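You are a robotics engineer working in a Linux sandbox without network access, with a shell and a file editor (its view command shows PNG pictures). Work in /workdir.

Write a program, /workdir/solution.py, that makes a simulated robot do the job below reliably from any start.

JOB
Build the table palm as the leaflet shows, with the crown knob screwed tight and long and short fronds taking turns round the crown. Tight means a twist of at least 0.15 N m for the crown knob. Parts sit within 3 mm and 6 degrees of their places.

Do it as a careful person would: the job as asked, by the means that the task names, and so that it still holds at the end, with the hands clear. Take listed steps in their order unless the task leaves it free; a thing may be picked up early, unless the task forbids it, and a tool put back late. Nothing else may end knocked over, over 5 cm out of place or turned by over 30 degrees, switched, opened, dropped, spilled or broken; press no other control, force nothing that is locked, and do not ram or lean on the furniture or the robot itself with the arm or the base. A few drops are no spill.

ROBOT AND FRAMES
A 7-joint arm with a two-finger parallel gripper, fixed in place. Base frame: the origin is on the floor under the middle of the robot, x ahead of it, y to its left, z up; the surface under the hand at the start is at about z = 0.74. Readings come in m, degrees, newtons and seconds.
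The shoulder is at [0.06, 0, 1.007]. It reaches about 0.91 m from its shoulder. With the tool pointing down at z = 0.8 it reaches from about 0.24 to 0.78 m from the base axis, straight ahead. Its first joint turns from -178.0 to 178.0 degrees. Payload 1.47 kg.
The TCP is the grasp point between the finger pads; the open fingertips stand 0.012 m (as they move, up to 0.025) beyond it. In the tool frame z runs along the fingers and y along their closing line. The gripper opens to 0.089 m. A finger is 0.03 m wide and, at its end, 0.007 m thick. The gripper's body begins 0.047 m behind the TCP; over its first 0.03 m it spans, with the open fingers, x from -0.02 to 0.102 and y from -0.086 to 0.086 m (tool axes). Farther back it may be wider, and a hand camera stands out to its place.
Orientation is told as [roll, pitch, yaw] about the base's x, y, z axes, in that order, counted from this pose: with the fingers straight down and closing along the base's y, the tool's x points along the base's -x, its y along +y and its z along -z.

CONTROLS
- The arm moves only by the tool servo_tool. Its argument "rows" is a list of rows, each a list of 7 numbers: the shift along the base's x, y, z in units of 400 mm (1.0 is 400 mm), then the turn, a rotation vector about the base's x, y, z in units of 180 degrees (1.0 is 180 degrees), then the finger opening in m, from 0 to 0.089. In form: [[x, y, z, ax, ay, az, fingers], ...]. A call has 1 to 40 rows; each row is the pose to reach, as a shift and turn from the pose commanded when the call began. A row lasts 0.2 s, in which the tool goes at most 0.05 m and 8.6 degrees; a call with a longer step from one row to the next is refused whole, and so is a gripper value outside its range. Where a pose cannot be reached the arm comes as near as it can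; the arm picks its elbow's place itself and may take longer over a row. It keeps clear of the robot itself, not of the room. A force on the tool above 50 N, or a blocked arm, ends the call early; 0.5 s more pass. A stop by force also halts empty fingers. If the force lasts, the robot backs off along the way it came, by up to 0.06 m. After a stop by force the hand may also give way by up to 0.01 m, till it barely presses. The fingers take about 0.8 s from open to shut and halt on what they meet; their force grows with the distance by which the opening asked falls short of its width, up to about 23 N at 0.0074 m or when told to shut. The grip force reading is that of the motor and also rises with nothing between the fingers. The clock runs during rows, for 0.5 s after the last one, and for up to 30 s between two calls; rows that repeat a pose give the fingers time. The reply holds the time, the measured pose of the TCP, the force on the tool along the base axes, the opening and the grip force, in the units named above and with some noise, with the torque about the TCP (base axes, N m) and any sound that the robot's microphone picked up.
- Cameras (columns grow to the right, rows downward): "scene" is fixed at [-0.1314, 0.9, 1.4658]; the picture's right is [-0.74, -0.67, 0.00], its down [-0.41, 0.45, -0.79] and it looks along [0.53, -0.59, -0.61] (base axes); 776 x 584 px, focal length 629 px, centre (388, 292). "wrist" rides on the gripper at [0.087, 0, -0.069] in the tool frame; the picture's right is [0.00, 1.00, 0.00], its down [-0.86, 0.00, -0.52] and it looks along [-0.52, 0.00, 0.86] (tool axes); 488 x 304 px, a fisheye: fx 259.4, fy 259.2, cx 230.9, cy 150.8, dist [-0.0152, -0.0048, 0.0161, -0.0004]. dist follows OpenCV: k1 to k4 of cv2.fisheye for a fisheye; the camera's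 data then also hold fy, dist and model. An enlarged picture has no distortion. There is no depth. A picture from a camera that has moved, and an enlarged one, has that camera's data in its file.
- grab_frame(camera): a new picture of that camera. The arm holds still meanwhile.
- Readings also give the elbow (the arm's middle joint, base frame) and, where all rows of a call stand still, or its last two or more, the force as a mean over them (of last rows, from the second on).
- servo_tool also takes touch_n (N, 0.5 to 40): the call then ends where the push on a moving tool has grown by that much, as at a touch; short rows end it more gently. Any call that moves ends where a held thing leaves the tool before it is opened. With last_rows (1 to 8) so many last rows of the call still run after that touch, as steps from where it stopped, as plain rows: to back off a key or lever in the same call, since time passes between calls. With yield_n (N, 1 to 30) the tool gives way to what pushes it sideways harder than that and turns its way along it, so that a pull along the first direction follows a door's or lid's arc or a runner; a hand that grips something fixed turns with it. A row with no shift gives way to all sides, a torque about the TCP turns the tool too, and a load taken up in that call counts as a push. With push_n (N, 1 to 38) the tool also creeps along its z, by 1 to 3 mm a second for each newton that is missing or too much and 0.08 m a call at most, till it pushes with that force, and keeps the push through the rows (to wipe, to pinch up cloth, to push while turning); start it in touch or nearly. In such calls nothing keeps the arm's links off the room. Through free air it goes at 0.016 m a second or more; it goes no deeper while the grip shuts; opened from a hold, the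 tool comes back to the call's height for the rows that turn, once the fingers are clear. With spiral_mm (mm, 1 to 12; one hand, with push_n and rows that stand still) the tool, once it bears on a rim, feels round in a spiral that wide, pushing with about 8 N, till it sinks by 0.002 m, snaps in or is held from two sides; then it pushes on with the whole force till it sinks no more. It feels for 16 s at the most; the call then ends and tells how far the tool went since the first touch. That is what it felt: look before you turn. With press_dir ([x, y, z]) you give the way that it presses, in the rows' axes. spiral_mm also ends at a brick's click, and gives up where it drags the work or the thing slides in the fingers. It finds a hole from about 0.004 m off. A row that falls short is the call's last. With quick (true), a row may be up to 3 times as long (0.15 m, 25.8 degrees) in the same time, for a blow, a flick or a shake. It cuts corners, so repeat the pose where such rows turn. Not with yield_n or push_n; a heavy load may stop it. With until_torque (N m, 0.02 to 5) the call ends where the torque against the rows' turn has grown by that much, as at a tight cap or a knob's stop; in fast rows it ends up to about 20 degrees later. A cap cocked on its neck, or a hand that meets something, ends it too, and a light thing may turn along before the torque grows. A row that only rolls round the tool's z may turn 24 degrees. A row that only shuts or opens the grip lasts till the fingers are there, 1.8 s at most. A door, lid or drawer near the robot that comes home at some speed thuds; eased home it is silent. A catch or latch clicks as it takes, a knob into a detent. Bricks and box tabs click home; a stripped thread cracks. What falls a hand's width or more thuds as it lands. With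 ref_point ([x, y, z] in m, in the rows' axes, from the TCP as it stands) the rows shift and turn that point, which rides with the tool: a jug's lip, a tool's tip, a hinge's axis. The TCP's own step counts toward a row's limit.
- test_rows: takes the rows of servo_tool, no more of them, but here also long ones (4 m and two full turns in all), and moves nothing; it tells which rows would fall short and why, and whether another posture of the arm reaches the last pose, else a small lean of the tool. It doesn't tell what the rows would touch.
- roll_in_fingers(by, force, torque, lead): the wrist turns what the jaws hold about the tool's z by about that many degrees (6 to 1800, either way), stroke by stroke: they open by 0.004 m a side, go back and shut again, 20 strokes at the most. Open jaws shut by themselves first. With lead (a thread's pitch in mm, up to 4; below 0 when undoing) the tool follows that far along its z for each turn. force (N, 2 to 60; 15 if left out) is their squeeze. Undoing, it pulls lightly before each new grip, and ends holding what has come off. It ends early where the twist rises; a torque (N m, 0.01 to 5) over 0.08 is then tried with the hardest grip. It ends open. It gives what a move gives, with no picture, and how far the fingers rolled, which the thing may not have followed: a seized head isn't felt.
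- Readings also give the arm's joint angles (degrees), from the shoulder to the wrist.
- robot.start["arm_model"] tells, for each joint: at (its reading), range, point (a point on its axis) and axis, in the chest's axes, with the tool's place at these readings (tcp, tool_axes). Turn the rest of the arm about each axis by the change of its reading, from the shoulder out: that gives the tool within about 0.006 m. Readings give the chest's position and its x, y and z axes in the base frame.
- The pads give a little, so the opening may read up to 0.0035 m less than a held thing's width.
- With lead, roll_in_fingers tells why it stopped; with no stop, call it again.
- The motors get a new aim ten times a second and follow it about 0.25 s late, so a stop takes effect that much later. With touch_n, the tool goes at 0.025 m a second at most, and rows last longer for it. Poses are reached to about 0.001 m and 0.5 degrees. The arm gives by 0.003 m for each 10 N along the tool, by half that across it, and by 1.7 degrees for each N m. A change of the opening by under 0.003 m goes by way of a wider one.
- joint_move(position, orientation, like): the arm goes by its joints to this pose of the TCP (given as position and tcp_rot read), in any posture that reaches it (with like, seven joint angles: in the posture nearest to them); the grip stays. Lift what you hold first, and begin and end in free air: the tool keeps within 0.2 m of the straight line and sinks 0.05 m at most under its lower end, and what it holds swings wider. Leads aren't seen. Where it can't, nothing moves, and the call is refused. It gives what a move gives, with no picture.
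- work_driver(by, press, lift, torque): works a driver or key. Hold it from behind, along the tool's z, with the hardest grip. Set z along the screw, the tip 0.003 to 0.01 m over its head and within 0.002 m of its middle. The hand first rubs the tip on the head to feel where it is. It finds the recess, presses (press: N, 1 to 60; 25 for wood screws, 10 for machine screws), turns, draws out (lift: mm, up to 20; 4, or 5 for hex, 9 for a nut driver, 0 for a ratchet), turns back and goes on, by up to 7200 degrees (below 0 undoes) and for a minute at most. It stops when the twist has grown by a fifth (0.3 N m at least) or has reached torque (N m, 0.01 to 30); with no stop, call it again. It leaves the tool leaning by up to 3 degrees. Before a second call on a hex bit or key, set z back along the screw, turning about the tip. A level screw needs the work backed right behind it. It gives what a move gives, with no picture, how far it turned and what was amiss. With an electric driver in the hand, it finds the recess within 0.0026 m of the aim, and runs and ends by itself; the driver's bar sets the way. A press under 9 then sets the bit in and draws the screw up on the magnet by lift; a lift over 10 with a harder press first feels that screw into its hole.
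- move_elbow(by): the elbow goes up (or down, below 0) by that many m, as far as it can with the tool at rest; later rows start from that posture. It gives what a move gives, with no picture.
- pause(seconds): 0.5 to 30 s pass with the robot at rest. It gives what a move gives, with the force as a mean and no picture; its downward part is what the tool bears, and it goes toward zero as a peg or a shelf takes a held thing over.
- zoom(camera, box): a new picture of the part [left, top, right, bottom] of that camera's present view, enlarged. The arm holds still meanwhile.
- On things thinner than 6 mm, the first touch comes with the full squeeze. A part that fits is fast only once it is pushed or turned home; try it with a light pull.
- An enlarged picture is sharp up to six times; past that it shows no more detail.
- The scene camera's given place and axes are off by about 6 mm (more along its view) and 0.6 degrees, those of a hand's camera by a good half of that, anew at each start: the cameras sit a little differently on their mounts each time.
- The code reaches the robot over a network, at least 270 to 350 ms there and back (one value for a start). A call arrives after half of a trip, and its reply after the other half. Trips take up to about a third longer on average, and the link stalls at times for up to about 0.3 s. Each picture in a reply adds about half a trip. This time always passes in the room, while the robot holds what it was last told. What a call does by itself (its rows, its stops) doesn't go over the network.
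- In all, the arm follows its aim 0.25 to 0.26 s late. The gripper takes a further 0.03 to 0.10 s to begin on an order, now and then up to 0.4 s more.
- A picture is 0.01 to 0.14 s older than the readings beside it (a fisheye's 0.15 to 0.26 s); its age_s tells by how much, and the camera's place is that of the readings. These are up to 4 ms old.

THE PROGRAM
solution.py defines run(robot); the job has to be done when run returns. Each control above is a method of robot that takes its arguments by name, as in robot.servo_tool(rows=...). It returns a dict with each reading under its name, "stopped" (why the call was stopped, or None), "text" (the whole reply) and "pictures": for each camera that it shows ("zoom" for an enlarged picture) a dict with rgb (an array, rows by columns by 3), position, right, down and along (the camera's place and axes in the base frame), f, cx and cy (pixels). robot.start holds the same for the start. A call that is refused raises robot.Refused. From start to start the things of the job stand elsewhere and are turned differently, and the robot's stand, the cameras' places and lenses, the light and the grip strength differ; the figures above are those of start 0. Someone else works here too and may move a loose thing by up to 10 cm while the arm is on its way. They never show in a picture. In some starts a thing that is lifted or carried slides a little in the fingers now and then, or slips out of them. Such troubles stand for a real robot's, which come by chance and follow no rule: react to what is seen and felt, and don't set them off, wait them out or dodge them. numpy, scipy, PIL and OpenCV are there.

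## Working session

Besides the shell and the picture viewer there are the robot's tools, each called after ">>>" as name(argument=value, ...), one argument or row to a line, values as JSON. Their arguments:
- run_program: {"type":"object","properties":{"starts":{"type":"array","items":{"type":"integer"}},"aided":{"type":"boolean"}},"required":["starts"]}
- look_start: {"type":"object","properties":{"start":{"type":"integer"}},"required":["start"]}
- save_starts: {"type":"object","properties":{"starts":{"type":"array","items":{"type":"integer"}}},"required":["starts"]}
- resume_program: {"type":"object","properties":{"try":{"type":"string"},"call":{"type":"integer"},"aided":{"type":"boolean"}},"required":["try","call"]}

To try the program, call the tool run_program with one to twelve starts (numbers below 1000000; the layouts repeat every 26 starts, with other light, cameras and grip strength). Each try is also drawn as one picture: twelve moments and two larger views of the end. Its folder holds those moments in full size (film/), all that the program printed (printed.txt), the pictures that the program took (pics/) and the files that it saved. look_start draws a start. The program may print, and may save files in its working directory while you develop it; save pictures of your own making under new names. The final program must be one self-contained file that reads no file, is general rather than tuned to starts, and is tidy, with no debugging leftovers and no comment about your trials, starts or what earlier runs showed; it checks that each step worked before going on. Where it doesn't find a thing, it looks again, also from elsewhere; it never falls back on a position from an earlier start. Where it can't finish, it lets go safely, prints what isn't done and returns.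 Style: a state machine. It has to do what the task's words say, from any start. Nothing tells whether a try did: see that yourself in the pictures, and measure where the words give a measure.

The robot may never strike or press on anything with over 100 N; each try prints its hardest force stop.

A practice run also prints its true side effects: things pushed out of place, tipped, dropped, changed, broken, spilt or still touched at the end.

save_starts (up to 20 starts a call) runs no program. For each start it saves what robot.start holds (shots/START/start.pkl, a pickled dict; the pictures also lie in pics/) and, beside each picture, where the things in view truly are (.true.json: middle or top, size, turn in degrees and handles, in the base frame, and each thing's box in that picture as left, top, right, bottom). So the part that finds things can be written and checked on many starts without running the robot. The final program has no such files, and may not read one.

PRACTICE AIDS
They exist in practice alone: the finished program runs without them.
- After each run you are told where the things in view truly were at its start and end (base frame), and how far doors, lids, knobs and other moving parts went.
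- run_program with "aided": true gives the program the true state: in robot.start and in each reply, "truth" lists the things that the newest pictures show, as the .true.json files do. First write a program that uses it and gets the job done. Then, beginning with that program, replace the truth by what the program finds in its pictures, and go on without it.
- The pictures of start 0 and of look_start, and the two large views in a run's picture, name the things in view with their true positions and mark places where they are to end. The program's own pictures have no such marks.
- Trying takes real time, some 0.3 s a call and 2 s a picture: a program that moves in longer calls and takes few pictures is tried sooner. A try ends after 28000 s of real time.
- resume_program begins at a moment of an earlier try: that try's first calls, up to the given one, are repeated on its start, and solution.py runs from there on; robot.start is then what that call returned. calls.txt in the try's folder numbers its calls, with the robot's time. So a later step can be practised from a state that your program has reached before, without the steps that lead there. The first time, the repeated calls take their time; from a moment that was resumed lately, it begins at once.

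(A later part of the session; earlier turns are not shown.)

```bash
cd /workdir; cat src/b_view.py src/c_fit.py
```

```text
# ---------------------------------------------------------------- pictures

class CameraSetup:
    """How the wrist camera really sits on its mount, and the gains that take out its colour cast."""

    def __init__(self):
        self.mount = np.eye(4)
        self.gains = np.ones(3, np.float32)
        self.offsets = []

    def place(self, picture, tool):
        """The pose of an enlarged picture in the frame that the tool's readings are given in."""
        self.offsets.append(np.array(picture["position"]) - apply(tool, CAMERA[:3, 3]))
        return pose(frame(np.array(picture["along"]), np.array(picture["right"])), picture["position"])


class View:
    """An undistorted picture with the pose of its camera and of the hand."""

    def __init__(self, picture, camera, tool, opening):
        self.raw = np.asarray(picture["rgb"])[..., :3]
        self.size = self.raw.shape[1::-1]
        self.focal = picture["f"]
        self.centre = np.array([picture["cx"], picture["cy"]]) - 0.5
        self.camera, self.tool, self.opening = camera, tool.copy(), opening
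        self.told = camera.place(picture, tool)
        self.update()

    def update(self):
        """Takes on the camera's present calibration."""
        told = shifted(self.told, -np.median(self.camera.offsets, axis=0))
        body = pose(self.tool[:3, :3] @ CAMERA[:3, :3], told[:3, 3])
        self.pose = body @ self.camera.mount @ inverse(body) @ told
        self.eye = self.pose[:3, 3]
        self.cache = {}

    def cached(self, name, make):
        if name not in self.cache:
            self.cache[name] = make()
        return self.cache[name]

    def project(self, points):
        local = (np.asarray(points) - self.eye) @ self.pose[:3, :3]
        return local[..., :2] / np.maximum(local[..., 2:], 0.005) * self.focal + self.centre

    def rays(self, pixels):
        flat = (np.asarray(pixels, float) - self.centre) / self.focal
        return unit(np.concatenate([flat, np.ones(flat.shape[:-1] + (1,))], -1) @ self.pose[:3, :3].T)

    def on_level(self, pixels, z):
        rays = self.rays(pixels)
        return self.eye + rays * (z - self.eye[2]) / np.minimum(rays[..., 2:], -1e-3)

    def plan(self, image, corner, step, size):
        """The image as it falls on a level plane: columns run along x from the corner, rows along y."""
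        lens = np.array([[self.focal, 0, self.centre[0]], [0, self.focal, self.centre[1]], [0, 0, 1]])
        warp = lens @ self.pose[:3, :3].T @ np.column_stack([step * X, step * Y, np.array(corner) - self.eye])
        return cv2.warpPerspective(image, warp, tuple(size), flags=cv2.WARP_INVERSE_MAP | cv2.INTER_LINEAR)

    def sample(self, image, pixels):
        flat = np.float32(pixels).reshape(1, -1, 2)
        parts = [cv2.remap(image, flat[:, i:i + 30000], None, cv2.INTER_LINEAR)[0] for i in range(0, flat.shape[1], 30000)]
        return np.concatenate(parts).reshape(np.shape(pixels)[:-1] + image.shape[2:])

    def draw(self, hulls, grow=0):
        """A mask of what these convex bodies cover."""
        mask = np.zeros(self.size[::-1], np.uint8)
        if len(hulls):
            points, ends = np.vstack(hulls), np.cumsum([0] + [len(hull) for hull in hulls])
            pixels = self.project(points).clip(-9999, 9999).round().astype(np.int32)
            ahead = np.maximum.reduceat((points - self.eye) @ self.pose[:3, 2], ends[:-1]) > 0.01
            for first, last in zip(ends[:-1][ahead], ends[1:][ahead]):
                cv2.fillConvexPoly(mask, cv2.convexHull(pixels[first:last]), 1)
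        return cv2.dilate(mask, np.ones((2 * grow + 1,) * 2, np.uint8)) > 0

    @property
    def rgb(self):
        return self.cached("rgb", lambda: cv2.GaussianBlur(self.raw.astype(np.float32), (0, 0), 0.6) * self.camera.gains)

    @property
    def free(self):
        """1 where the hand is not in the way."""
        return self.cached("free", lambda: np.float32(~self.draw(apply(self.tool, hand_corners(self.opening)[:16]), 3)))

    @property
    def tint(self):
        """Green against red and green against blue, as logarithms."""
        def make():
            red, green, blue = cv2.split(np.log(self.rgb + 6))
            return green - red, green - blue
        return self.cached("tint", make)


# ---------------------------------------------------------------- searching and fitting

class Field:
    """A level grid over part of the table, onto which the pictures are laid."""

    def __init__(self, low, high, step):
        self.low, self.step = np.array(low[:2], float), step
        self.size = np.ceil((np.array(high[:2]) - self.low) / step).astype(int) + 1

    def places(self, z=0.0):
        xs, ys = (self.low[i] + self.step * np.arange(self.size[i]) for i in (0, 1))
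        return grid(xs, ys, [z]).reshape(len(xs), len(ys), 3).transpose(1, 0, 2)

    def lay(self, views, evidence, z, least=1.0):
        """The mean, at the height z, of what the views that see a place say about it."""
        total, weight = np.zeros((2, *self.size[::-1]), np.float32)
        for view in views:
            seen = view.plan(view.free, (*self.low, z), self.step, self.size)
            total += seen * view.plan(evidence(view), (*self.low, z), self.step, self.size)
            weight += seen
        return total / np.maximum(weight, least)

    def gather(self, layers, points):
        """For every place the sum of the layers, each read at its point's offset from there."""
        total = np.zeros(self.size[::-1], np.float32)
        (w, h), offsets = self.size, np.round(np.asarray(points)[:, :2] / self.step).astype(int)
        for layer, (i, j) in zip(layers, offsets):
            if abs(i) < w and abs(j) < h:
                total[max(0, -j):h - max(0, j), max(0, -i):w - max(0, i)] += \
                    layer[max(0, j):h + min(0, j), max(0, i):w + min(0, i)]
        return total

    def search(self, layers, points, yaws):
        """The mean score of a pattern of points at every place, and the yaw that gives it."""
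        best = np.full(self.size[::-1], -np.inf, np.float32)
        turned = np.zeros(self.size[::-1], np.float32)
        for yaw in yaws:
            score = self.gather(layers, points @ spin(yaw * Z).T)
            turned[score > best] = yaw
            np.maximum(best, score, out=best)
        return best / len(points), turned

    def peaks(self, score, turned, z, apart, least):
        """The local best scores with their poses, the best first."""
        size = 2 * int(apart / self.step) + 1
        rows, columns = np.nonzero((score >= cv2.dilate(score, np.ones((size, size), np.uint8))) & (score > least))
        found = []
        for j, i in sorted(zip(rows, columns), key=lambda cell: -score[cell]):
            T = pose(spin((0 if turned is None else turned[j, i]) * Z), [*(self.low + self.step * np.array([i, j])), z])
            if all(gap(T, other)[0] > apart for _, other in found):
                found.append((float(score[j, i]), T))
        return found


SLIDE = np.eye(6)[[0, 1]]
SHIFT = np.eye(6)[[0, 1, 2]]
FLAT = np.eye(6)[[0, 1, 5]]
UPRIGHT = np.eye(6)[[0, 1, 2, 5]]
LEANING = np.eye(6)[[0, 1, 2, 3, 4]]
ANYHOW = np.eye(6)


def nudged(T, change, about=np.zeros(3)):
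    """The pose after a shift (mm) and a turn (degrees) about a point of the thing, both in base axes."""
    turn, pivot = spin(change[3:]), apply(T, about)
    return pose(turn @ T[:3, :3], pivot + turn @ (T[:3, 3] - pivot) + change[:3] / 1000)


def loop(points):
    """A closed curve as points with their tangents."""
    return np.hstack([points, unit(np.roll(points, -1, 0) - np.roll(points, 1, 0))])


def rectangle(length, width, z=0.0, count=6):
    corners = np.array([[1, 1, 0], [-1, 1, 0], [-1, -1, 0], [1, -1, 0]]) * [length / 2, width / 2, 0] + z * Z
    return np.array([[*(a + share * (b - a)), *unit(b - a)] for a, b in zip(corners, np.roll(corners, -1, 0))
                     for share in np.linspace(0.15, 0.85, count)])


def contrast(view):
    return view.cached("contrast", lambda: np.log(view.rgb + 12))


def fit_edges(views, curves, T, freedom, reaches, image=contrast, stiffness=0.01, covers=()):
    """Moves a thing till its curves lie on edges. Returns its pose and the share of points with an edge.

    reaches tells, round by round, how far to each side an edge is sought; covers are bodies in the way.
    """
    start, change = T, np.zeros(len(freedom))
    masks = [np.float32(view.free * ~view.draw(covers, 2)) if len(covers) else view.free for view in views]
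    support = 0.0
    for reach in reaches:
        matches, in_sight = [], 0
        for view, mask in zip(views, masks):
            points = apply(T, curves[:, :3])
            pixels = view.project(points)
            along = unit(view.project(points + 0.001 * curves[:, 3:] @ T[:3, :3].T) - pixels)
            normals = along[:, ::-1] * [1, -1]
            scale = view.focal / np.linalg.norm(T[:3, 3] - view.eye)
            half = max(reach * scale, 2.0)
            offsets = np.linspace(-half, half, 2 * int(half * 1.5) + 1)
            spots = pixels[:, None] + offsets[:, None] * normals[:, None]
            step = normals[:, None] * max(0.8, 0.00015 * scale)
            rise = view.sample(image(view), spots + step) - view.sample(image(view), spots - step)
            strength = np.linalg.norm(rise.reshape(*spots.shape[:2], -1), axis=2)
            peak = (strength * np.exp(-0.5 * (offsets / half) ** 2))[:, 1:-1].argmax(1) + 1
            a, b, c = (strength[np.arange(len(peak)), peak + k] for k in (-1, 0, 1))
            fine = np.clip((a - c) / np.minimum(2 * (a + c - 2 * b), -1e-6), -1, 1)
            seen = view.sample(mask, spots).min(1) > 0.99
            good = seen & (b > 0.035) & (b >= np.maximum(a, c))
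            found = pixels + (offsets[peak] + fine * (offsets[1] - offsets[0]))[:, None] * normals
            matches.append((view, curves[good, :3], found[good], normals[good] * 1000 / scale, np.minimum(b[good] / 0.15, 1)))
            in_sight += seen.sum()
        if sum(len(match[1]) for match in matches) < 12:
            return T, 0.0

        def misses(x):
            moved = nudged(start, x @ freedom)
            return np.concatenate([((view.project(apply(moved, points)) - found) * normals).sum(1)
                                   for view, points, found, normals, _ in matches])

        trust = np.concatenate([match[4] for match in matches])
        for _ in range(4):
            miss = misses(change)
            J = np.column_stack([(misses(change + 0.01 * e) - miss) / 0.01 for e in np.eye(len(freedom))])
            weight = trust / (1 + (miss / (250 * reach)) ** 2)
            change = change - np.linalg.solve(J.T @ (J * weight[:, None]) + stiffness * np.eye(len(freedom)),
                                              J.T @ (weight * miss) + stiffness * change)
        T = nudged(start, change @ freedom)
        support = (np.abs(misses(change)) < 500 * reach).sum() / max(in_sight, 0.3 * len(curves))
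    return T, support


class Shape:
    """A thing as convex pieces, in its own frame."""

    def __init__(self, pieces):
        self.pieces = pieces
        self.points = np.vstack(pieces)
        ends = np.cumsum([0] + [len(piece) for piece in pieces])
        self.spans = [slice(a, b) for a, b in zip(ends, ends[1:])]
        self.middle = (self.points.min(0) + self.points.max(0)) / 2

    def bodies(self, T):
        points = apply(T, self.points)
        return [points[span] for span in self.spans]


class Window:
    """The part of a view round a thing, in cells of a given size, with what is seen of the thing there."""

    def __init__(self, view, shape, T, cell, image, open_to_view):
        self.view, self.shape = view, shape
        self.scale = min(np.linalg.norm(apply(T, shape.middle) - view.eye) / view.focal / cell, 1.0)
        pixels = view.project(apply(T, shape.points)).clip(0, view.size)
        self.corner = pixels.min(0) - 6 / self.scale
        self.size = tuple((np.ptp(pixels, axis=0) * self.scale).astype(int) + 13)
        self.seen, self.care = self.cut(image), self.cut(open_to_view) > 0.8

    def cut(self, image):
        warp = np.column_stack([np.eye(2), -self.corner]) * self.scale
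        return cv2.warpAffine(cv2.GaussianBlur(image, (0, 0), 0.3 / self.scale), warp, self.size)

    def render(self, T):
        canvas = np.zeros((4 * self.size[1], 4 * self.size[0]), np.uint8)
        cells = (self.view.project(apply(T, self.shape.points)) - self.corner) * self.scale
        points = (64 * cells + 24).clip(-1e5, 1e5).round().astype(np.int32)
        for span in self.shape.spans:
            cv2.fillConvexPoly(canvas, cv2.convexHull(points[span]), 255, cv2.LINE_8, 4)
        return cv2.resize(canvas, self.size, interpolation=cv2.INTER_AREA) / np.float32(255)

    def watch(self, T):
        """Limits the comparison to the thing's outline at this pose and a band round it."""
        self.band = self.care & (cv2.dilate(self.render(T), np.ones((7, 7), np.uint8)) > 0.1)

    def misses(self, T):
        return cv2.GaussianBlur((self.render(T) - self.seen) * self.band, (0, 0), 0.8)[self.band]


def fit_outline(views, shape, T, freedom, cells, image, covers=(), stiffness=0.02, about=None):
    """Moves a thing till its outline matches an image of each view, in ever finer cells.

    Returns its pose, the overlap (0 to 1) of outline and image, and how many whole views of it there are.
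    """
    about = shape.middle if about is None else about
    lever = np.linalg.norm(np.ptp(shape.points, axis=0)) / 3
    masks = [np.float32(view.free * ~view.draw(covers, 1)) for view in views]
    start, change, windows = T, np.zeros(len(freedom)), []
    for cell in cells:
        steps = 0.4 * cell * np.abs(freedom) @ np.repeat([1000, np.degrees(1 / lever)], 3)
        windows = [Window(view, shape, T, cell, image(view), mask) for view, mask in zip(views, masks)]

        def misses(x):
            moved = nudged(start, x @ freedom, about)
            return np.concatenate([window.misses(moved) for window in windows])

        for _ in range(5):
            for window in windows:
                window.watch(T)
            if sum(window.band.sum() for window in windows) < 20:
                return T, 0.0, 0.0
            miss = misses(change)
            J = np.column_stack([(misses(change + step) - misses(change - step)) / 2 for step in np.diag(steps)]) / steps
            weight = 1 / (1 + (miss / 0.5) ** 2)
            step = -np.linalg.solve(J.T @ (J * weight[:, None]) + np.diag(stiffness + 0.02 / steps ** 2),
                                    J.T @ (weight * miss) + stiffness * change)
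            size = np.abs(step / steps).max()
            change = change + step * min(1.3, 6 / max(size, 1e-9))
            T = nudged(start, change @ freedom, about)
            if size < 0.2:
                break
    common = either = sights = 0.0
    for window in windows:
        window.watch(T)
        drawn = window.render(T)
        common += np.minimum(drawn, window.seen)[window.band].sum()
        either += np.maximum(drawn, window.seen)[window.band].sum()
        sights += drawn[window.band].sum() / max(drawn.sum(), 1)
    return T, common / max(either, 1), sights
```

```bash
cd /workdir; cat src/d_find.py src/f_site.py
```

```text
# ---------------------------------------------------------------- the pot, the leaflet and the boards

WORK_AREA = (0.15, -0.66), (0.92, 0.80)
POT_HEIGHT, POT_RADIUS, GRAVEL_RADIUS = 0.038, 0.076, 0.068
GRAVEL_TINT = np.array([-0.04, 0.14])
SHEET_WIDTH, SHEET_LENGTH, SHEET_SLOPE = 0.42, 0.297, 59.0
BOARD_HEIGHT, PARTS_BOARD, RACK_BOARD = 0.008, (0.18, 0.30), (0.30, 0.26)
HOLDER_SIDE, HOLDER_HEIGHT = 0.024, 0.016
HOLDERS = grid((-0.139, 0.003), (-0.0975, -0.0325, 0.0325, 0.0975), [HOLDER_HEIGHT])


def blueness(view):
    return view.cached("blueness", lambda: (view.rgb[..., 2] - view.rgb[..., 0]) / 80)


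def find_pot(views, level, low=WORK_AREA[0], high=WORK_AREA[1]):
    """The middle of the gravel, from the newest view that shows the pot's blue rim, or None."""
    field = Field(low, high, 0.002)
    rim, inside = circle(0.072, count=40), circle(0.062, count=40)
    for view in reversed(views):
        blue = field.lay([view], lambda v: np.clip((v.tint[0] - v.tint[1] - 0.05) * 4, 0, 1), level)
        score = field.gather([blue] * 40 + [-blue] * 40, np.vstack([rim, inside])) / 40
        for _, T in field.peaks(score, None, level, 0.1, 0.35)[:1]:
            return T
    return None


def fit_pot(views, T, finest=0.001, covers=()):
    reaches = [reach for reach in (0.008, 0.004, 0.002, 0.001) if reach >= finest]
    T, support = fit_edges(views, loop(circle(GRAVEL_RADIUS, count=120)), T, SLIDE, reaches, blueness, covers=covers)
    return T if support > 0.5 else None


def balance(camera, views, centre):
    """Sets the camera's gains so that the gravel shows its true colour."""
    gravel = np.vstack([circle(radius, count=200) for radius in (0.03, 0.04, 0.05)]) + centre
    colours = [view.sample(np.float32(view.raw), view.project(gravel)).mean(0) for view in views
               if view.sample(view.free, view.project(gravel)).min() > 0.99 and fit_pot([view], pose(None, centre), 0.004) is not None]
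    if colours:
        red, green, blue = np.median(colours, axis=0)
        camera.gains = np.float32([green / red, 1, green / blue] * np.exp(-np.insert(GRAVEL_TINT, 1, 0)))


def match_gravel(views, centre):
    """Follows patches of gravel through the views: rows of view number, patch number and pixel."""
    step, half, reach = 0.0003, 14, 45
    corner = centre - [250 * step, 250 * step, 0]
    plans = [view.plan(np.float32(view.raw[..., 1]), corner, step, (500, 500)) for view in views]
    spots = [(i, j) for i in range(70, 440, 30) for j in range(70, 440, 30) if 40 < np.hypot(i - 250, j - 250) < 185]
    rows = []
    for (k, plan), (n, (i, j)) in itertools.product(enumerate(plans), enumerate(spots)):
        patch = plans[0][j - half:j + half + 1, i - half:i + half + 1]
        area = plan[j - half - reach:j + half + reach + 1, i - half - reach:i + half + reach + 1]
        score = cv2.matchTemplate(area, patch, cv2.TM_CCOEFF_NORMED)
        _, best, _, (a, b) = cv2.minMaxLoc(score)
        if best > 0.8 and 0 < min(a, b) and max(a, b) < 2 * reach:
            fine = [(before - after) / (2 * (before + after - 2 * best))
                    for before, after in (score[b, [a - 1, a + 1]], score[[b - 1, b + 1], a])]
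            place = corner + step * np.r_[np.add([i + a - reach, j + b - reach], fine), 0]
            rows.append((k, n, *views[k].project(place)))
    return np.array(rows)


def calibrate(camera, views, centre):
    """Sets the camera's mount so that all views agree on the gravel. Returns the gravel's height, or None."""
    rows = match_gravel(views, centre)
    which, patch = rows[:, 0].astype(int), np.unique(rows[:, 1], return_inverse=True)[1]
    if (np.bincount(which) > 30).sum() < 6:
        return None

    def misses(x):
        camera.mount = pose(spin(x[3:6]), x[:3] / 1000)
        places = np.zeros((len(rows), 2))
        for k, view in enumerate(views):
            view.update()
            places[which == k] = view.on_level(rows[which == k, 2:], centre[2] + x[6] / 1000)[:, :2]
        mean = np.column_stack([np.bincount(patch, places[:, i]) / np.bincount(patch) for i in (0, 1)])
        return np.r_[((places - mean[patch]) * 30 / mean.std(0).mean()).ravel(), 0.05 * x[:3]]

    fit = least_squares(misses, np.zeros(7), loss="soft_l1", f_scale=0.15)
    if np.median(np.abs(misses(fit.x))) > 0.25:
        camera.mount = np.eye(4)
        return None
    return centre[2] + fit.x[6] / 1000


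def sheet_points(ups, acrosses):
    return np.array([up * heading(0, SHEET_SLOPE) + across * Y for up in ups for across in acrosses])


def find_leaflet(views, table):
    """The pose of the middle of the leaflet's lower edge, x pointing behind it, or None."""
    def paper(view):
        a, b = view.tint
        return view.cached("paper", lambda: np.float32((np.abs(a - 0.03) < 0.11) & (np.abs(b) < 0.13) & (view.rgb[..., 1] > 45)))

    field, edge = Field((0.1, -0.8), (1.2, 1.0), 0.006), SHEET_WIDTH / 2
    ups = (0.008, 0.05, 0.10, 0.15)
    on = np.vstack([sheet_points(ups[:1], np.linspace(0.008 - edge, edge - 0.008, 16)),
                    sheet_points(ups[1:], np.linspace(0.008 - edge, edge - 0.008, 5))])
    off = np.vstack([grid([-0.008], np.linspace(-edge, edge, 16), [0]), sheet_points(ups, (-edge - 0.01, edge + 0.01))])
    levels = {z: field.lay(views, paper, table + z) for z in set(on[:, 2]) | set(off[:, 2])}
    layers = [levels[z] for z in on[:, 2]] + [-levels[z] for z in off[:, 2]]
    score, turned = field.search(layers, np.vstack([on, off]), range(-180, 180, 2))
    found = field.peaks(score, turned, table, 0.3, 0.25)
    return found[0][1] if found else None


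def find_board(views, table, size, holders=()):
    """The pose of the middle of a light board's top, or None."""
    def lightness(view):
        return view.cached("lightness", lambda: contrast(view)[..., 1] * np.float32(view.tint[0] < 0.1)
                           + np.float32(view.tint[0] >= 0.1) * np.median(contrast(view)[..., 1]))

    top, field = table + BOARD_HEIGHT, Field(*WORK_AREA, 0.003)
    light = cv2.GaussianBlur(field.lay(views, lightness, top, 1e-3), (0, 0), 1)
    slope = [np.clip(cv2.Sobel(light, cv2.CV_32F, *order) / 0.5, -1, 1) for order in ((1, 0), (0, 1))]
    outline = rectangle(*size, count=10)
    best = (0.3, None)
    for yaw in range(-90, 90, 2):
        turn = spin(yaw * Z)
        inward = [slope[0] * n[0] + slope[1] * n[1] for n in np.cross(Z, outline[::10, 3:]) @ turn.T]
        score = field.gather([side for side in inward for _ in range(10)], outline[:, :3] @ turn.T) / len(outline)
        j, i = np.unravel_index(score.argmax(), score.shape)
        if score[j, i] > best[0]:
            best = score[j, i], pose(turn, [*(field.low + field.step * np.array([i, j])), top])
    if best[1] is None:
        return None
    T = fit_edges(views, rectangle(*size, count=20), best[1], FLAT, (0.005, 0.003, 0.002), lightness)[0]
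    if len(holders):
        def brightness(candidate):
            spots = apply(candidate, holders)
            return sum((view.sample(lightness(view), view.project(spots)) * view.sample(view.free, view.project(spots))).sum()
                       / max(view.sample(view.free, view.project(spots)).sum(), 1) for view in views)
        T = min((T, T @ pose(spin(180 * Z))), key=brightness)
    return T


# ---------------------------------------------------------------- what stands on the table

class Site:
    """All that is known of the table and the things on it."""
    ROD_RADIUS, ROD_LENGTH, STUD_LENGTH = 0.005, 0.184, 0.013

    def __init__(self, table, shoulder):
        self.table, self.shoulder = table, shoulder
        self.pot = self.leaflet = self.rack = None
        self.boards, self.loose, self.built = [], [], []

    def floor(self, points):
        """The height of what lies under each point: the table or a board."""
        heights = np.full(len(points), self.table)
        for T, size in self.boards:
            heights[(np.abs(apply(inverse(T), points)[:, :2]) < np.array(size) / 2).all(1)] = T[2, 3]
        return heights

    def holders(self):
        return [] if self.rack is None else [self.rack @ pose(None, place) for place in HOLDERS]

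    def holder_of(self, frond):
        return next((holder for holder in self.holders() if gap(holder, frond.pose)[0] < 0.008), None)

    def pot_bodies(self):
        return [apply(self.pot, lathed((60, -38), (76, -4), (76, 0))),
                apply(self.pot, lathed((5, 0), (5, 1000 * self.ROD_LENGTH)))]

    def leaflet_bodies(self):
        if self.leaflet is None:
            return []
        front = sheet_points((0, SHEET_LENGTH), (-SHEET_WIDTH / 2, SHEET_WIDTH / 2))
        return [apply(self.leaflet, np.vstack([front, front * [1.4, 1, 0]]))]

    def fixtures(self):
        """Bodies of all that is not there to be picked up."""
        holders = [apply(holder, box(HOLDER_SIDE, HOLDER_SIDE, -HOLDER_HEIGHT, 0)) for holder in self.holders()]
        return self.pot_bodies() + self.leaflet_bodies() + holders + [body for part in self.built for body in part.bodies]
```

```bash
cd /workdir; cat src/e_parts.py
```

```text
# ---------------------------------------------------------------- the parts

def filled(pieces, step):
    """Points all through convex pieces, about a step apart."""
    spans = [np.linspace(piece[a], piece[b], int(2 * np.ptp(piece, axis=0).max() / step) + 2).reshape(-1, 3)
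             for piece in pieces for a, b in [np.triu_indices(len(piece), 1)]]
    points = np.vstack(list(pieces) + spans)
    return points[np.unique(np.floor(points / step), axis=0, return_index=True)[1]]


def lathed(*profile):
    """A convex body of revolution, from pairs of radius and height in mm."""
    return np.vstack([circle(radius / 1000, z / 1000, 20) for radius, z in profile])


def box(length, width, low, high):
    return grid((-length / 2, length / 2), (-width / 2, width / 2), (low, high))


class Round(Shape):
    """A part of the trunk. Its frame is in the middle of its underside, z up."""

    def __init__(self, name, pieces, width, grip, rims=()):
        super().__init__(pieces)
        self.name, self.width = name, width
        self.tip_height, self.grip_height = np.array(grip) / 1000
        self.height = self.points[:, 2].max()
        self.cloud = filled(pieces, 0.006)
        self.rims = np.vstack([loop(circle(r / 1000, z / 1000, 60)) for r, z in rims] + [np.zeros((0, 6))])
        self.edges = np.vstack([self.rims, loop(circle(0.0055, self.height, 40))])


class Frond(Shape):
    """A frond. Its frame is where the tab meets the stalk, the tab pointing down and the blade along x."""
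    TAB = 0.018

    def __init__(self, name, stalk, rib, widths, sweep, droop, rests):
        stalk = np.insert(np.vstack([[(-4, 0), (4, 0)], stalk]), 1, 0, axis=1) / 1000
        u = np.linspace(0, 1, 24)[:, None]
        spine = np.hstack([(1 - u) ** 3, 3 * u * (1 - u) ** 2, 3 * u * u * (1 - u), u ** 3]) @ np.insert(rib, 1, 0, axis=1) / 1000
        along = unit(np.gradient(spine, axis=0, edge_order=2))
        width = np.polynomial.chebyshev.chebval(2 * u - 1, widths) / 1000
        rise = along * np.polyval(sweep, width) - np.cross(along, Y) * np.polyval(droop, width)
        tips = [spine + rise + side * width * Y for side in (1, -1)]
        leaflets = [np.stack([spine - 0.0035 * along, belly - 0.0018 * along, tip, belly + 0.0018 * along,
                              spine + 0.0035 * along], 1) for tip in tips for belly in [0.2 * spine + 0.8 * tip]]
        joints = np.vstack([stalk[3:5].mean(0), spine[2::3]])
        girth = np.linspace(0.002, 0.0006, len(joints))[:, None, None] * np.array([Y, -Y, Z - X, X - Z])
        ribs = [np.vstack((joints[:, None] + girth)[i:i + 2]) for i in range(len(joints) - 1)]
        tab = np.vstack([box(0.008, 0.005, -0.0155, 0), box(0.0056, 0.0026, -self.TAB, 0)])
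        super().__init__([np.vstack([stalk + 0.0035 * Y, stalk - 0.0035 * Y]), tab, *np.vstack(leaflets), *ribs])
        self.name, self.cloud, self.tip = name, filled(self.pieces, 0.004), spine[-1]
        self.heel, self.neck = 0.004 * Z, stalk[2:5].mean(0)
        self.stalk_marks = np.linspace(self.heel, self.neck, 8)
        self.blade_marks = np.vstack([(0.3 * spine + 0.7 * tip)[1::3] for tip in tips] + [spine[[0, 8, 16, 23]]])
        self.rests = [self.lying(roll, pitch) for roll, pitch in rests]
        self.rests.append(pose(spin(3 * Y), (BOARD_HEIGHT + HOLDER_HEIGHT) * Z - self.middle[0] * X))

    def lying(self, roll, pitch):
        turn = spin(pitch * Y) @ spin(roll * X)
        return pose(turn, [*(-turn @ self.middle)[:2], -(self.points @ turn[2]).min()])


FOOT = Round("trunk foot", [lathed((27, 0), (27, 9), (17, 26))], 0.053, (2, 5), [(17, 26), (27, 9)])
SECTION = Round("trunk section", [lathed((14.5, 0), (18.3, 27))], 0.036, (9, 26), [(18, 27)])
COCONUTS = Round("coconut ring", [lathed((16, 0), (16, 16)), lathed((21, 0), (26, 7), (21, 14))], 0.048, (2, 7), [(16, 16)])
CROWN = Round("crown", [lathed((29, 0), (29, 22))], 0.058, (5, 14), [(29, 22)])
KNOB = Round("crown knob", [lathed((9, 0), (9, 6)), lathed((12.8, 5), (12.8, 22), (2, 30))], 0.0255, (8, 15))
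LONG = Frond("long frond", [(35.6, 23.1), (34.4, 29.6), (28.2, 30.2), (-3.9, 10.3)],
             [(36.8, 29.1), (65.5, 54.0), (111.9, 36.8), (123.5, 13.4)], (18.4, -3.4, -7.3), (0.395, -0.001), (0.29, -0.0027),
             [(0, 11), (180, -18), (70, 0), (-70, 0)])
SHORT = Frond("short frond", [(26.1, 31.4), (26.0, 39.2), (18.8, 40.6), (-3.9, 10.9)],
              [(23.8, 40.6), (35.6, 73.5), (75.4, 88.3), (96.9, 73.1)], (16.4, -3.0, -6.6), (0.265, 0.0006), (0.18, 0.0002),
              [(68, 11), (-68, 11), (0, 42), (180, -48)])
TRUNK = [FOOT] + [SECTION] * 4 + [COCONUTS, CROWN]
SLOTS = [pose(spin(45 * k * Z), 0.02035 * heading(45 * k) + CROWN.height * Z) for k in range(8)]
SLOT_EDGES = rectangle(0.0086, 0.0056, count=6)
CROWN_EDGES = np.vstack([CROWN.rims] + [np.hstack([apply(slot, SLOT_EDGES[:, :3]), SLOT_EDGES[:, 3:] @ slot[:3, :3].T])
                                        for slot in SLOTS])


class Part:
    """One of the things to build with, where it was last seen."""

    def __init__(self, kind, T, quality=1.0):
        self.kind, self.pose, self.quality = kind, T, quality

    @property
    def middle(self):
        return apply(self.pose, self.kind.middle)

    @property
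    def bodies(self):
        return self.kind.bodies(self.pose)

    @property
    def cloud(self):
        return apply(self.pose, self.kind.cloud)


def soft(excess, width):
    return np.clip(0.5 + excess / width, 0, 1)


def greenness(view):
    def make():
        a, b = view.tint
        leafy = 0.7 * (a + b - 0.42 - 12 / (view.rgb[..., 1] + 6))
        return soft(np.minimum(np.minimum(leafy, a + 0.2 * b - 0.1), b + 0.05), 0.2)
    return view.cached("greenness", make)


def brassiness(view):
    def make():
        a, b = view.tint
        return cv2.morphologyEx(soft(np.minimum(b + 0.3 * a - 0.5, 0.2 - a), 0.2), cv2.MORPH_CLOSE, np.ones((5, 5)))
    return view.cached("brassiness", make)


def showing(views, point):
    return [view for view in views if view.sample(view.free, view.project(point[None]))[0] > 0.99]


def edge_score(views, curves, T):
    """How well curves lie on edges, from 0 to 1."""
    total = count = 0
    for view in views:
        points = apply(T, curves[:, :3])
        pixels = view.project(points)
        step = unit(view.project(points + 0.001 * curves[:, 3:] @ T[:3, :3].T) - pixels)[:, ::-1] * [1, -1]
        step *= max(1.2, 0.0005 * view.focal / np.linalg.norm(T[:3, 3] - view.eye))
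        rise = view.sample(contrast(view), pixels + step) - view.sample(contrast(view), pixels - step)
        seen = view.sample(view.free, pixels) > 0.99
        total, count = total + np.minimum(np.linalg.norm(rise[seen], axis=1) / 0.15, 1).sum(), count + seen.sum()
    return total / max(count, len(curves) / 2)


def find_holes(view, field, z):
    """Places at the height z that are darker than all that lies round them."""
    light = view.plan(contrast(view)[..., 1], (*field.low, z), field.step, field.size)
    seen = view.plan(view.free, (*field.low, z), field.step, field.size)
    reach = round(0.0105 / field.step)
    round_about = cv2.circle(np.zeros((2 * reach + 1,) * 2, np.uint8), (reach, reach), reach, 1)
    score = cv2.erode(light * (seen > 0.99), round_about) - cv2.GaussianBlur(light, (0, 0), 0.003 / field.step)
    return [T[:3, 3] for _, T in field.peaks(score * (seen > 0.99), None, z, 0.008, 0.12)]


def ring_kinds(view, place):
    """The rings that the colour round a hole allows."""
    spots = view.project(place + circle(0.0105, count=16))
    a, b = (view.sample(channel, spots) for channel in view.tint)
    if a.std() > 0.1 or view.sample(contrast(view), spots)[:, 1].std() > 0.17:
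        return []
    if a.mean() > 0.15:
        return [CROWN] if b.mean() > 0.2 else []
    if b.mean() + 0.5 * a.mean() > 0.45:
        return [COCONUTS]
    return [FOOT, SECTION] if a.mean() < -0.12 else []


def find_rings(views, site, field):
    """The parts with a hole that stand upright in the field."""
    rings = []
    for view in reversed(views):
        hidden = view.draw(site.fixtures())
        for place in find_holes(view, field, site.table + 0.027):
            pixel = view.project(place)
            if hidden[tuple(pixel.astype(int)[::-1])] or any(
                    np.linalg.norm(view.project(apply(ring.pose, ring.kind.height * Z)) - pixel)
                    * np.linalg.norm(place - view.eye) / view.focal < 0.48 * ring.kind.width for ring in rings):
                continue
            options = []
            for kind in ring_kinds(view, place):
                floor = site.floor(view.on_level(pixel, site.table + kind.height)[None])[0]
                T = pose(None, view.on_level(pixel, floor + kind.height) - kind.height * Z)
                T = fit_edges([view], kind.edges, T, SLIDE, (0.003, 0.0015))[0]
                others = [other for other in showing(views, T[:3, 3]) if other is view or
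                          edge_score([other], kind.edges, fit_edges([other], kind.edges, T, SLIDE, (0.004, 0.002))[0]) > 0.6]
                T = fit_edges(others, kind.edges, T, SHIFT, (0.004, 0.002, 0.0015), stiffness=0.5)[0]
                options.append(Part(kind, T, edge_score(others, kind.rims, T)))
            best = max(options, key=lambda ring: ring.quality + 0.12 * (ring.kind is FOOT), default=None)
            if best is not None and best.quality > 0.77:
                rings.append(best)
    return rings


def find_knobs(views, site, field, covers):
    z = site.table + 0.02
    brass = field.lay(views, lambda view: view.cached("free brass", lambda: brassiness(view) * ~view.draw(covers, 2)), z)
    marks = np.vstack([circle(0.005, count=8), circle(0.009, count=12), circle(0.022, count=20)])
    score = field.gather([brass] * 20 + [-brass] * 20, marks) / 20
    knobs = []
    for _, T in field.peaks(score, None, z, 0.03, 0.4)[:3]:
        T[2, 3] = site.floor(T[None, :3, 3])[0]
        T, overlap, _ = fit_outline(showing(views, T[:3, 3]), KNOB, T, SHIFT, (0.002, 0.001), brassiness, covers, 0.3)
        if overlap > 0.7:
            knobs.append(Part(KNOB, T, overlap))
    return knobs


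def guess_fronds(views, site, field, covers):
    """Rough poses of fronds, the likeliest first, from the colours of stalk and blade."""
    masks = {id(view): greenness(view) * ~view.draw(covers, 1) for view in views}
    colours = {"stalk": lambda a, b: a < 0.45,
               LONG: lambda a, b: (b < 0.27 + 0.6 * a) & (a > 0.25),
               SHORT: lambda a, b: (b > 0.27 + 0.6 * a) & (a > 0.3)}
    images = {(name, id(view)): cv2.dilate(masks[id(view)] * (0.3 + 0.7 * np.float32(test(*view.tint))), None)
              for name, test in colours.items() for view in views}
    layers, guesses = {}, []
    for kind in (LONG, SHORT):
        names = ["stalk"] * 2 * len(kind.stalk_marks) + [kind] * len(kind.blade_marks)
        for rest in kind.rests:
            marks = apply(rest, np.vstack([kind.stalk_marks, kind.stalk_marks, kind.blade_marks]))
            keys = [(name, round(z / 0.008)) for name, z in zip(names, marks[:, 2])]
            for name, level in set(keys) - set(layers):
                layers[name, level] = field.lay(views, lambda view: images[name, id(view)], site.table + 0.008 * level)
            score, turned = field.search([layers[key] for key in keys], marks, range(0, 360, 6))
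            guesses += [Part(kind, T @ rest, quality) for quality, T in field.peaks(score, turned, site.table, 0.015, 0.5)]
    return sorted(guesses, key=lambda guess: -guess.quality)


def fit_frond(views, frond, site, covers, cells, **options):
    """Refines a frond's pose. A tab that stands in a holder is left out of the comparison."""
    if site.holder_of(frond) is not None:
        covers = covers + [apply(frond.pose, box(0.012, 0.01, -Frond.TAB - 0.002, 0))]
    T, overlap, sights = fit_outline(views, frond.kind, frond.pose, ANYHOW, cells, greenness, covers, **options)
    return Part(frond.kind, T, overlap * min(sights / 0.5, 1))


def find_fronds(views, site, field, covers):
    def blade(frond):
        return apply(frond.pose, frond.kind.blade_marks).mean(0)

    def others(frond=None):
        return covers + [body for other in fronds if other is not frond for body in other.bodies]

    guesses, fronds = guess_fronds(views, site, field, covers), []
    for _ in range(16):
        if not guesses:
            break
        rivals = [guess for guess in guesses if np.linalg.norm(blade(guess) - blade(guesses[0])) < 0.025]
        seeing = sorted(showing(views, blade(rivals[0])), key=lambda view: np.linalg.norm(view.eye - blade(rivals[0])))[:4]
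        best = max((fit_frond(seeing, rival, site, others(), (0.005, 0.003)) for rival in rivals[:4]
                    if rival.quality > rivals[0].quality - 0.15), key=lambda frond: frond.quality)
        guesses = [guess for guess in guesses if guess not in rivals]
        if best.quality > 0.6:
            fronds.append(best)
            tree = cKDTree(best.cloud)
            guesses = [guess for guess in guesses
                       if np.median(tree.query(apply(guess.pose, guess.kind.blade_marks))[0]) > 0.012]
    fronds = [fit_frond(showing(views, blade(frond)), frond, site, others(frond), (0.002, 0.001)) for frond in fronds]
    return [frond for frond in fronds if frond.quality > 0.65]
```

```bash
cd /workdir; cat src/h_arm.py; cat dev/dbg.py dev/x_collect.py dev/build.py dev/off.py
```

```text
# ---------------------------------------------------------------- moving and looking

class Arm:
    """Moves the robot, keeps track of its commanded pose and takes its pictures."""
    ROW_SHIFT, ROW_TURN = 0.045, 8.2

    def __init__(self, robot):
        self.robot = robot
        self.joints_model = Kinematics(robot.start)
        self.lens = robot.start["pictures"]["wrist"]
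        self.camera = CameraSetup()
        self.read(robot.start)
        self.aim = self.tool.copy()
        self.opening = WIDE_OPEN
        self.load = None

    def read(self, reply):
        self.reply = reply
        self.tool = pose(Rotation.from_euler("xyz", reply["tcp_rot"], degrees=True).as_matrix() @ TOOL_DOWN,
                         reply["position"])
        self.joints = np.array(reply["joint angles"], float)
        self.width = reply["opening"]
        self.force = np.array(reply.get("mean force", reply["wrist_force"]), float)
        return reply

    def command(self, name, **arguments):
        """Calls a control that moves the tool in its own way."""
        try:
            self.read(getattr(self.robot, name)(**arguments))
        except self.robot.Refused as refusal:
            raise Trouble(f"{name} was refused: {refusal}")
        self.aim = self.tool.copy()
        return self.reply

    def follow(self, poses, opening=None, **options):
        """Runs the tool through the poses, a row each. Returns why it stopped early, or None."""
        if opening is not None:
            self.opening = float(np.clip(opening, 0, WIDE_OPEN))
        for first in range(0, len(poses), 40):
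            part = poses[first:first + 40]
            rows = [[*((T[:3, 3] - self.aim[:3, 3]) / 0.4), *(rotvec_of(T[:3, :3] @ self.aim[:3, :3].T) / 180),
                     self.opening] for T in part]
            stopped = self.command("servo_tool", rows=np.round(rows, 6).tolist(), **options)["stopped"]
            if stopped:
                return stopped
            distance, angle = gap(self.tool, part[-1])
            if "push_n" in options or "yield_n" in options or distance > 0.008 or angle > 4:
                continue
            if np.linalg.norm(self.force) > 2.5:
                self.aim = part[-1].copy()
            elif distance < 0.0016 and angle < 0.8:
                self.aim = blend(part[-1], self.tool, 0.3)
        return None

    def line(self, goal, step=ROW_SHIFT, rest=0, **options):
        """A straight move. Returns why it stopped early, or None."""
        distance, angle = gap(self.aim, goal)
        count = int(max(distance / step, angle / self.ROW_TURN)) + 1
        return self.follow([blend(self.aim, goal, (i + 1) / count) for i in range(count)] + [goal] * rest, **options)

    def settle(self, goal):
        for _ in range(2):
            distance, angle = gap(self.tool, goal)
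            if distance < 0.0006 and angle < 0.35:
                break
            self.line(goal, rest=1)

    def grip(self, opening):
        self.follow([self.aim] * 2, opening)

    def outline(self):
        """Points of the hand and its load, in the tool frame."""
        corners = hand_corners(self.width).reshape(-1, 3)
        return corners if self.load is None else np.vstack([corners, self.load])

    def clearance(self, obstacles, tool, joints=None):
        """The least distance of the hand, its load and the arm from the obstacles."""
        clear = obstacles.hand(tool, self.width)
        if self.load is not None:
            clear = min(clear, obstacles.cloud(apply(tool, self.load)))
        if joints is not None:
            clear = min(clear, obstacles.cloud(self.joints_model.links(joints), obstacles.LINK_RADIUS))
        return clear

    def raised(self, tool, joints, height):
        """Joints that lift the tool to this height, drawing it in where the reach ends."""
        if tool[2, 3] >= height:
            return joints
        inward = unit((self.joints_model.shoulder - tool[:3, 3]) * [1, 1, 0])
        for draw in (0, 0.04, 0.09, 0.15):
            found = self.joints_model.solve(shifted(tool, Z * (height - tool[2, 3]) + inward * draw), joints)
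            if found is not None:
                return found
        return None

    def rows_along(self, corners):
        """Joints and poses along straight lines in joint space, as far apart as rows may be."""
        path, last = [], self.aim
        for a, b in zip(corners, corners[1:]):
            done = 0.0
            while done < 1 and np.abs(b - a).max() > 1e-6:
                share = min(1 - done, 14 / np.abs(b - a).max())
                while True:
                    joints = a + (done + share) * (b - a)
                    tool = self.joints_model.forward(joints)[0]
                    distance, angle = gap(last, tool)
                    excess = max(distance / self.ROW_SHIFT, angle / self.ROW_TURN)
                    if excess <= 1:
                        break
                    share *= 0.97 / excess
                path.append((joints, tool))
                done, last = done + share + 1e-9, tool
        return path

    def route(self, goal, posture, obstacles):
        """The lowest way to the goal that keeps clear of the obstacles, or None."""
        now = self.joints_model.solve(self.aim, self.joints)
        if now is None:
            now = self.joints
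        ends = [(T, self.clearance(obstacles, T)) for T in (self.aim, goal)]

        def is_clear(joints, tool):
            need = min([0.025] + [clear - 0.002 + 0.15 * gap(T, tool)[0] for T, clear in ends])
            return self.clearance(obstacles, tool, joints) >= need

        def is_high(tool):
            points = apply(tool, self.outline())
            return (points[:, 2] > obstacles.canopy(points)).all()

        short = gap(self.aim, goal)[0] < 0.05
        for wary, height in itertools.product((not short, False), (0, 0.89, 0.94, 1.0, 1.04, 1.08, 1.13, 1.2)):
            corners = [now, self.raised(self.aim, now, height), self.raised(goal, posture, height), posture]
            if any(corner is None for corner in corners):
                continue
            if wary and not all(is_high(self.joints_model.forward(joints)[0]) for joints in np.linspace(*corners[1:3], 9)):
                continue
            path = self.rows_along(corners)
            halves = [((a[0] + b[0]) / 2, blend(a[1], b[1], 0.5)) for a, b in zip(path, path[1:])]
            if all(is_clear(*point) for point in path + halves):
                return [tool for _, tool in path] + [goal]
        return None

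    def travel(self, goal, obstacles):
        """Goes to the goal round the obstacles. Returns False where it finds no way."""
        posture = self.joints_model.posture(goal)
        if posture is None:
            return False
        for attempt in range(3):
            path = self.route(goal, posture, obstacles)
            if path is None:
                return False
            stopped = self.follow(path)
            if self.load is not None and self.width < 0.003:
                raise Trouble("the part has left the fingers")
            if not stopped and 0.003 < gap(self.tool, goal)[0] < 0.015:
                self.follow([self.aim])
                self.line(goal, rest=1)
            distance, angle = gap(self.tool, goal)
            if distance < 0.004 and angle < 2:
                return True
            if stopped and np.linalg.norm(self.force) > 8:
                self.line(shifted(self.aim, 0.03 * unit(self.force)))
                raise Trouble("the hand met something on its way")
            if attempt < 2:
                self.change_posture(attempt)
        return False

    def change_posture(self, thoroughly):
        """Frees an arm that has run into the end of a joint."""
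        posture = self.joints_model.posture(self.tool)
        if thoroughly and posture is not None and self.tool[2, 3] > 1.1:
            angles = Rotation.from_matrix(self.tool[:3, :3] @ TOOL_DOWN).as_euler("xyz", degrees=True)
            self.command("joint_move", position=self.tool[:3, 3].tolist(), orientation=angles.tolist(),
                         like=posture.tolist())
        else:
            self.command("move_elbow", by=0.15)

    def pixel(self, tool, target):
        """Where the target lies in the fisheye picture, and how far away."""
        ray = apply(inverse(tool @ CAMERA), target)
        off_axis = np.arctan2(np.hypot(*ray[:2]), ray[2])
        return self.lens["f"] * off_axis * unit(ray[:2]) + [self.lens["cx"], self.lens["cy"]], np.linalg.norm(ray)

    def shoot(self, target, radius):
        """An enlarged wrist picture of a ball round the target."""
        self.follow([self.aim])
        centre, distance = self.pixel(self.tool, target)
        size = np.array(self.lens["rgb"].shape[1::-1])
        half = max(self.lens["f"] * np.arctan2(radius, distance), 30)
        centre = np.clip(centre, [half, 12], size - [half, 12])
        reach = np.minimum(half, np.minimum(centre, size - centre))
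        try:
            reply = self.robot.zoom(camera="wrist", box=np.r_[centre - reach, centre + reach].round().astype(int).tolist())
        except self.robot.Refused as refusal:
            raise Trouble(f"zoom was refused: {refusal}")
        return View(reply["pictures"]["zoom"], self.camera, self.tool, self.width)

    def eye_pose(self, target, eye, side, bearing=17.0):
        """The tool pose with the camera at the eye, on this side of the hand, and the target clear of the fingers."""
        out, ray = heading(side), target - eye
        pitch = np.degrees(np.arctan2(ray @ out, -ray[2])) + bearing
        rotation = frame(heading(side, pitch - 90), out)
        return pose(rotation, eye - rotation @ CAMERA[:3, 3])

    def look(self, target, radius, obstacles, distance=0.28, slant=20, apart=()):
        """Goes to the nearest pose with a free view of the target and takes a picture.

        The line of sight leans by about the slant and differs from those of the views in apart.
        """
        own = hand_corners(self.width)[:12].reshape(-1, 3)
        own = unit((own if self.load is None else np.vstack([own, self.load])) - CAMERA[:3, 3])
        size = np.array(self.lens["rgb"].shape[1::-1])
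        outward = azimuth_of(target - self.joints_model.shoulder)
        sides = [azimuth_of(self.aim[:3, 0])] + [outward + turn for turn in range(-135, 136, 45)]
        options = []
        for around, (further, lean) in itertools.product(range(0, 360, 30), ((0, 1), (0.1, 1), (0.04, 1.6), (0.06, 0.5))):
            direction = heading(outward + around, 90 - slant * lean)
            spread = min([angle_between(direction, view.eye - target) for view in apart] + [90])
            eye = target + (distance + further) * direction
            cost = 60 * obstacles.hides(eye, target, radius / 2) + 30 * further + 5 * abs(lean - 1) + max(1.6 * slant - spread, 0)
            for side, bearing in itertools.product(sides, (17, 28)):
                tool = self.eye_pose(target, eye, side, bearing)
                spot, _ = self.pixel(tool, target)
                ray = unit(apply(inverse(tool), target) - CAMERA[:3, 3])
                free = np.arccos((own @ ray).max()) * (distance + further) / radius
                if (spot > 25).all() and (spot < size - 25).all():
                    shift, turn = gap(self.aim, tool)
                    options.append((cost + max(shift / 0.06, turn / 11) + abs(wrap(side - outward)) / 40
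                                    + 60 * max(0.8 - free, 0), tool))
        tools = (tool for _, tool in sorted(options, key=lambda option: option[0])
                 if self.clearance(obstacles, tool) > 0.025 and self.joints_model.is_easy(tool))
        for tool in itertools.islice(tools, 8):
            if self.travel(tool, obstacles):
                return self.shoot(target, radius)
        raise Trouble("no place to look from")
# ---- debug layer (development only)
import pickle as _pk, time as _time
LOG = []
TAG = ['']
_shoot = Arm.shoot
def _logged_shoot(self, target, radius):
    v = _shoot(self, target, radius)
    e = dict(tag=TAG[0], raw=v.raw, f=v.focal, c=v.centre, told=v.told, tool=v.tool, opening=v.opening, off=self.camera.offsets[-1],
             target=np.array(target), time=self.reply.get('time'), truth=_TRUTH[0], n=_CALLS[0], mount=self.camera.mount.copy(), gains=self.camera.gains.copy(), joints=self.joints.copy())
    v.index = len(LOG); LOG.append(1)
    with open('views.pkl', 'ab') as f: _pk.dump(e, f)
    return v
Arm.shoot = _logged_shoot
_TRUTH = [None]; _CALLS = [0]
def note(*a):
    with open('notes.txt', 'a') as f: print(f'[{_CALLS[0]} v{len(LOG)}]', *a, file=f)
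class Spy:
    def __init__(self, robot):
        self._r = robot; self.start = robot.start; self.Refused = robot.Refused
        _TRUTH[0] = robot.start.get('truth')
        _pk.dump(dict(robot.start), open('start.pkl', 'wb'))
    def __getattr__(self, name):
        fn = getattr(self._r, name)
        def call(**k):
            _CALLS[0] += 1
            try: r = fn(**k)
            except self._r.Refused as e:
                with open('calls.log', 'a') as f: print(_CALLS[0], name, 'REFUSED', e, file=f)
                raise
            if r.get('truth') is not None and name in ('zoom', 'grab_frame'): _TRUTH[0] = r['truth']
            with open('calls.log', 'a') as f:
                print(_CALLS[0], TAG[0], name, {a: (len(b) if a == 'rows' else b) for a, b in k.items()}, 't', r.get('time'), r.get('position'), r.get('tcp_rot'), 'F', r.get('mean force', r.get('wrist_force')), 'M', r.get('moment'), 'w', r.get('opening'), r.get('grasp_force'),
                      'STOP ' + str(r['stopped']) if r.get('stopped') else '', [l for l in r.get('text', '').split('\n') if l.split(':')[0] not in _KNOWN][:6] if name != 'zoom' else '', file=f)
            return r
        return call
_KNOWN = {'time', 'position', 'tcp_rot', 'wrist_force', 'moment', 'opening', 'grasp_force', 'joint angles', 'elbow', 'chest position', 'chest axes', 'mean force', ''}
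np.set_printoptions(precision=4, suppress=True, linewidth=200)
def cyl(r, z0, z1, step=0.008):
    return np.vstack([circle(r, z, max(int(2*np.pi*r/step), 4)) for z in np.linspace(z0, z1, int((z1-z0)/step)+2)])
CAL = ((0,0,14,.34,17),(0,80,35,.34,17),(90,90,28,.34,28),(90,180,25,.5,17),(0,180,30,.34,12),(0,180,18,.42,22),(-90,180,25,.5,17),(-90,-90,28,.34,28),(0,-80,35,.34,17))
def run(robot):
    robot = Spy(robot); arm = Arm(robot); truth0 = robot.start['truth']
    things = truth0['things'] if isinstance(truth0, dict) else truth0
    sh = arm.joints_model.shoulder
    column = (cyl(0.07, 0.75, 1.1, 0.02) + sh*[1,1,0], 0.01)
    high = Obstacles([column], 0.975)
    table = 0.74
    stops = [(az, 0.36, 0.42) for az in (-55,-22,11,44,75)] + [(az, 0.66, 0.58) for az in (65,43,21,-1,-23,-45)]
    if arm.tool[1,3] > 0: stops = [(az, 0.36, 0.42) for az in (75,44,11,-22,-55)] + [(az, 0.66, 0.58) for az in (-45,-23,-1,21,43,65)]
    TAG[0] = 'survey'; survey = []
    for az, r, e in stops:
        base = np.r_[sh[:2], table]; target = base + r*heading(az)
        tool = arm.eye_pose(target, base + e*heading(az) + 0.47*Z, az, 24)
        if arm.travel(tool, high): survey.append(arm.shoot(target, 0.27))
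        else: note('survey miss', az, r)
        for t in (_TRUTH[0]['things'] if isinstance(_TRUTH[0], dict) else _TRUTH[0]):
            if 'knob' in t['name'] and not any('knob' in u['name'] for u in things): things.append(t); note(t)
    for v in survey: v.update()
    t = _time.time(); pot = find_pot(survey, table + POT_HEIGHT); note('pot', pot[:3,3], _time.time()-t)
    balance(arm.camera, survey, pot[:3,3]); note('gains', arm.camera.gains)
    for v in survey: v.update()
    centre = pot[:3,3]; out = azimuth_of(centre - sh)
    rod = (cyl(0.005, 0.78, 0.962) + centre*[1,1,0], 0.02)
    leaflet = find_leaflet(survey, table)
    if leaflet is None: note('NO LEAFLET'); return
    note('leaflet', leaflet[:3,3], azimuth_of(leaflet[:3,0]))
    sheet = (apply(leaflet, sheet_points(np.linspace(0, SHEET_LENGTH, 16), np.linspace(-.21, .21, 22))), 0.012)
    obs = Obstacles([column, rod, sheet], 0.86)
    TAG[0] = 'cal'; views = []
    for side, around, slant, dist, bearing in CAL:
        tool = arm.eye_pose(centre, centre + dist*heading(out+around, 90-slant), out+side, bearing)
        if arm.clearance(obs, tool) > 0.01 and arm.travel(tool, obs): views.append(arm.shoot(centre, 0.085))
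        else: note('cal miss', side, around, arm.clearance(obs, tool))
    for v in views: v.update()
    t = _time.time(); z = calibrate(arm.camera, views, centre)
    balance(arm.camera, views, centre)
    note('cal', z, arm.camera.mount[:3,3]*1000, rotvec_of(arm.camera.mount[:3,:3]), arm.camera.gains, _time.time()-t)
    obs = Obstacles([column, rod, sheet, (cyl(0.076, 0.74, 0.78) + centre*[1,1,0], 0.005)] + [(np.array([t['centre']]), 0.07 if 'frond' in t['name'] else 0.03) for t in things if 'pot' not in t['name']], 0.74)
    todo = [t for t in things if 'pot' not in t['name']]
    todo.sort(key=lambda t: -azimuth_of(np.array(t['centre']) - sh))
    held = set(); many = abs(things[0]['centre'][0]-0.665)<0.002 or abs(things[0]['centre'][0]-0.567)<0.002
    for t in todo:
        c = np.array(t['centre']); TAG[0] = t['name'] + ' ' + str(things.index(t)); frond = 'frond' in t['name']
        inrack = frond and t['tilt'] <= 4 and c[2] > 0.772 and abs(t['yaw']) < 15
        if inrack and t['name'] in held: continue
        if inrack: held.add(t['name'])
        vs = []
        o = Obstacles([column, rod, sheet, (cyl(0.076, 0.74, 0.78) + centre*[1,1,0], 0.005)], 0.84)
        for k in range((3 if inrack or not many else 8) if frond else 2 if 'knob' in t['name'] else 1):
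            try: vs.append(arm.look(c, 0.085 if frond else 0.05, o, distance=0.28, slant=(25 if k<3 else 42) if frond else 18, apart=vs if k<3 else vs[3:]))
            except Trouble as e: note('look', TAG[0], e)
    note('done', arm.reply['time'])
import sys,glob
parts=sorted(glob.glob('/workdir/src/[a-z]_*.py'))
s=''.join(open(p).read() for p in parts)
open('/workdir/dev/sol.py','w').write(s)
for extra in sys.argv[1:]: s+='\n\n'+open(extra).read()
open('/workdir/solution.py','w').write(s)
compile(s,'solution.py','exec');print(len(s.split('\n')),'lines')
import sys;sys.path.insert(0,'/workdir/dev')
from sol import *
import pickle,time,json,glob
from mont import mont
np.set_printoptions(precision=4,suppress=True,linewidth=200)
def old(s):
    D=pickle.load(open(f'/workdir/runs/009_start{s}/log.pkl','rb'));cam=CameraSetup();V=[]
    for e in D['log']:
        if e['cam']=='wrist':
            v=View(e['pic'],cam,pose(e['R'],e['p']),e['opening']);v.tag=e['tag'];V.append(v)
    for v in V: v.update()
    return V,D,cam
def stream(path):
    out=[]
    with open(path,'rb') as f:
        while True:
            try: out.append(pickle.load(f))
            except EOFError: return out
def load(run,calibrated=True):
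    d=glob.glob(f'/workdir/runs/{run}')[0];E=stream(d+'/views.pkl');cam=CameraSetup();V=[]
    cam.offsets=[e['off'] for e in E]
    if calibrated: cam.mount=E[-1]['mount'];cam.gains=E[-1]['gains']
    for e in E:
        v=View.__new__(View);v.raw=e['raw'];v.size=v.raw.shape[1::-1];v.focal=e['f'];v.centre=e['c'];v.camera=cam;v.tool=e['tool'];v.opening=e['opening'];v.told=e['told']
        v.tag=e['tag'];v.e=e;v.index=len(V);v.update();V.append(v)
    return V,pickle.load(open(d+'/start.pkl','rb')),cam
```

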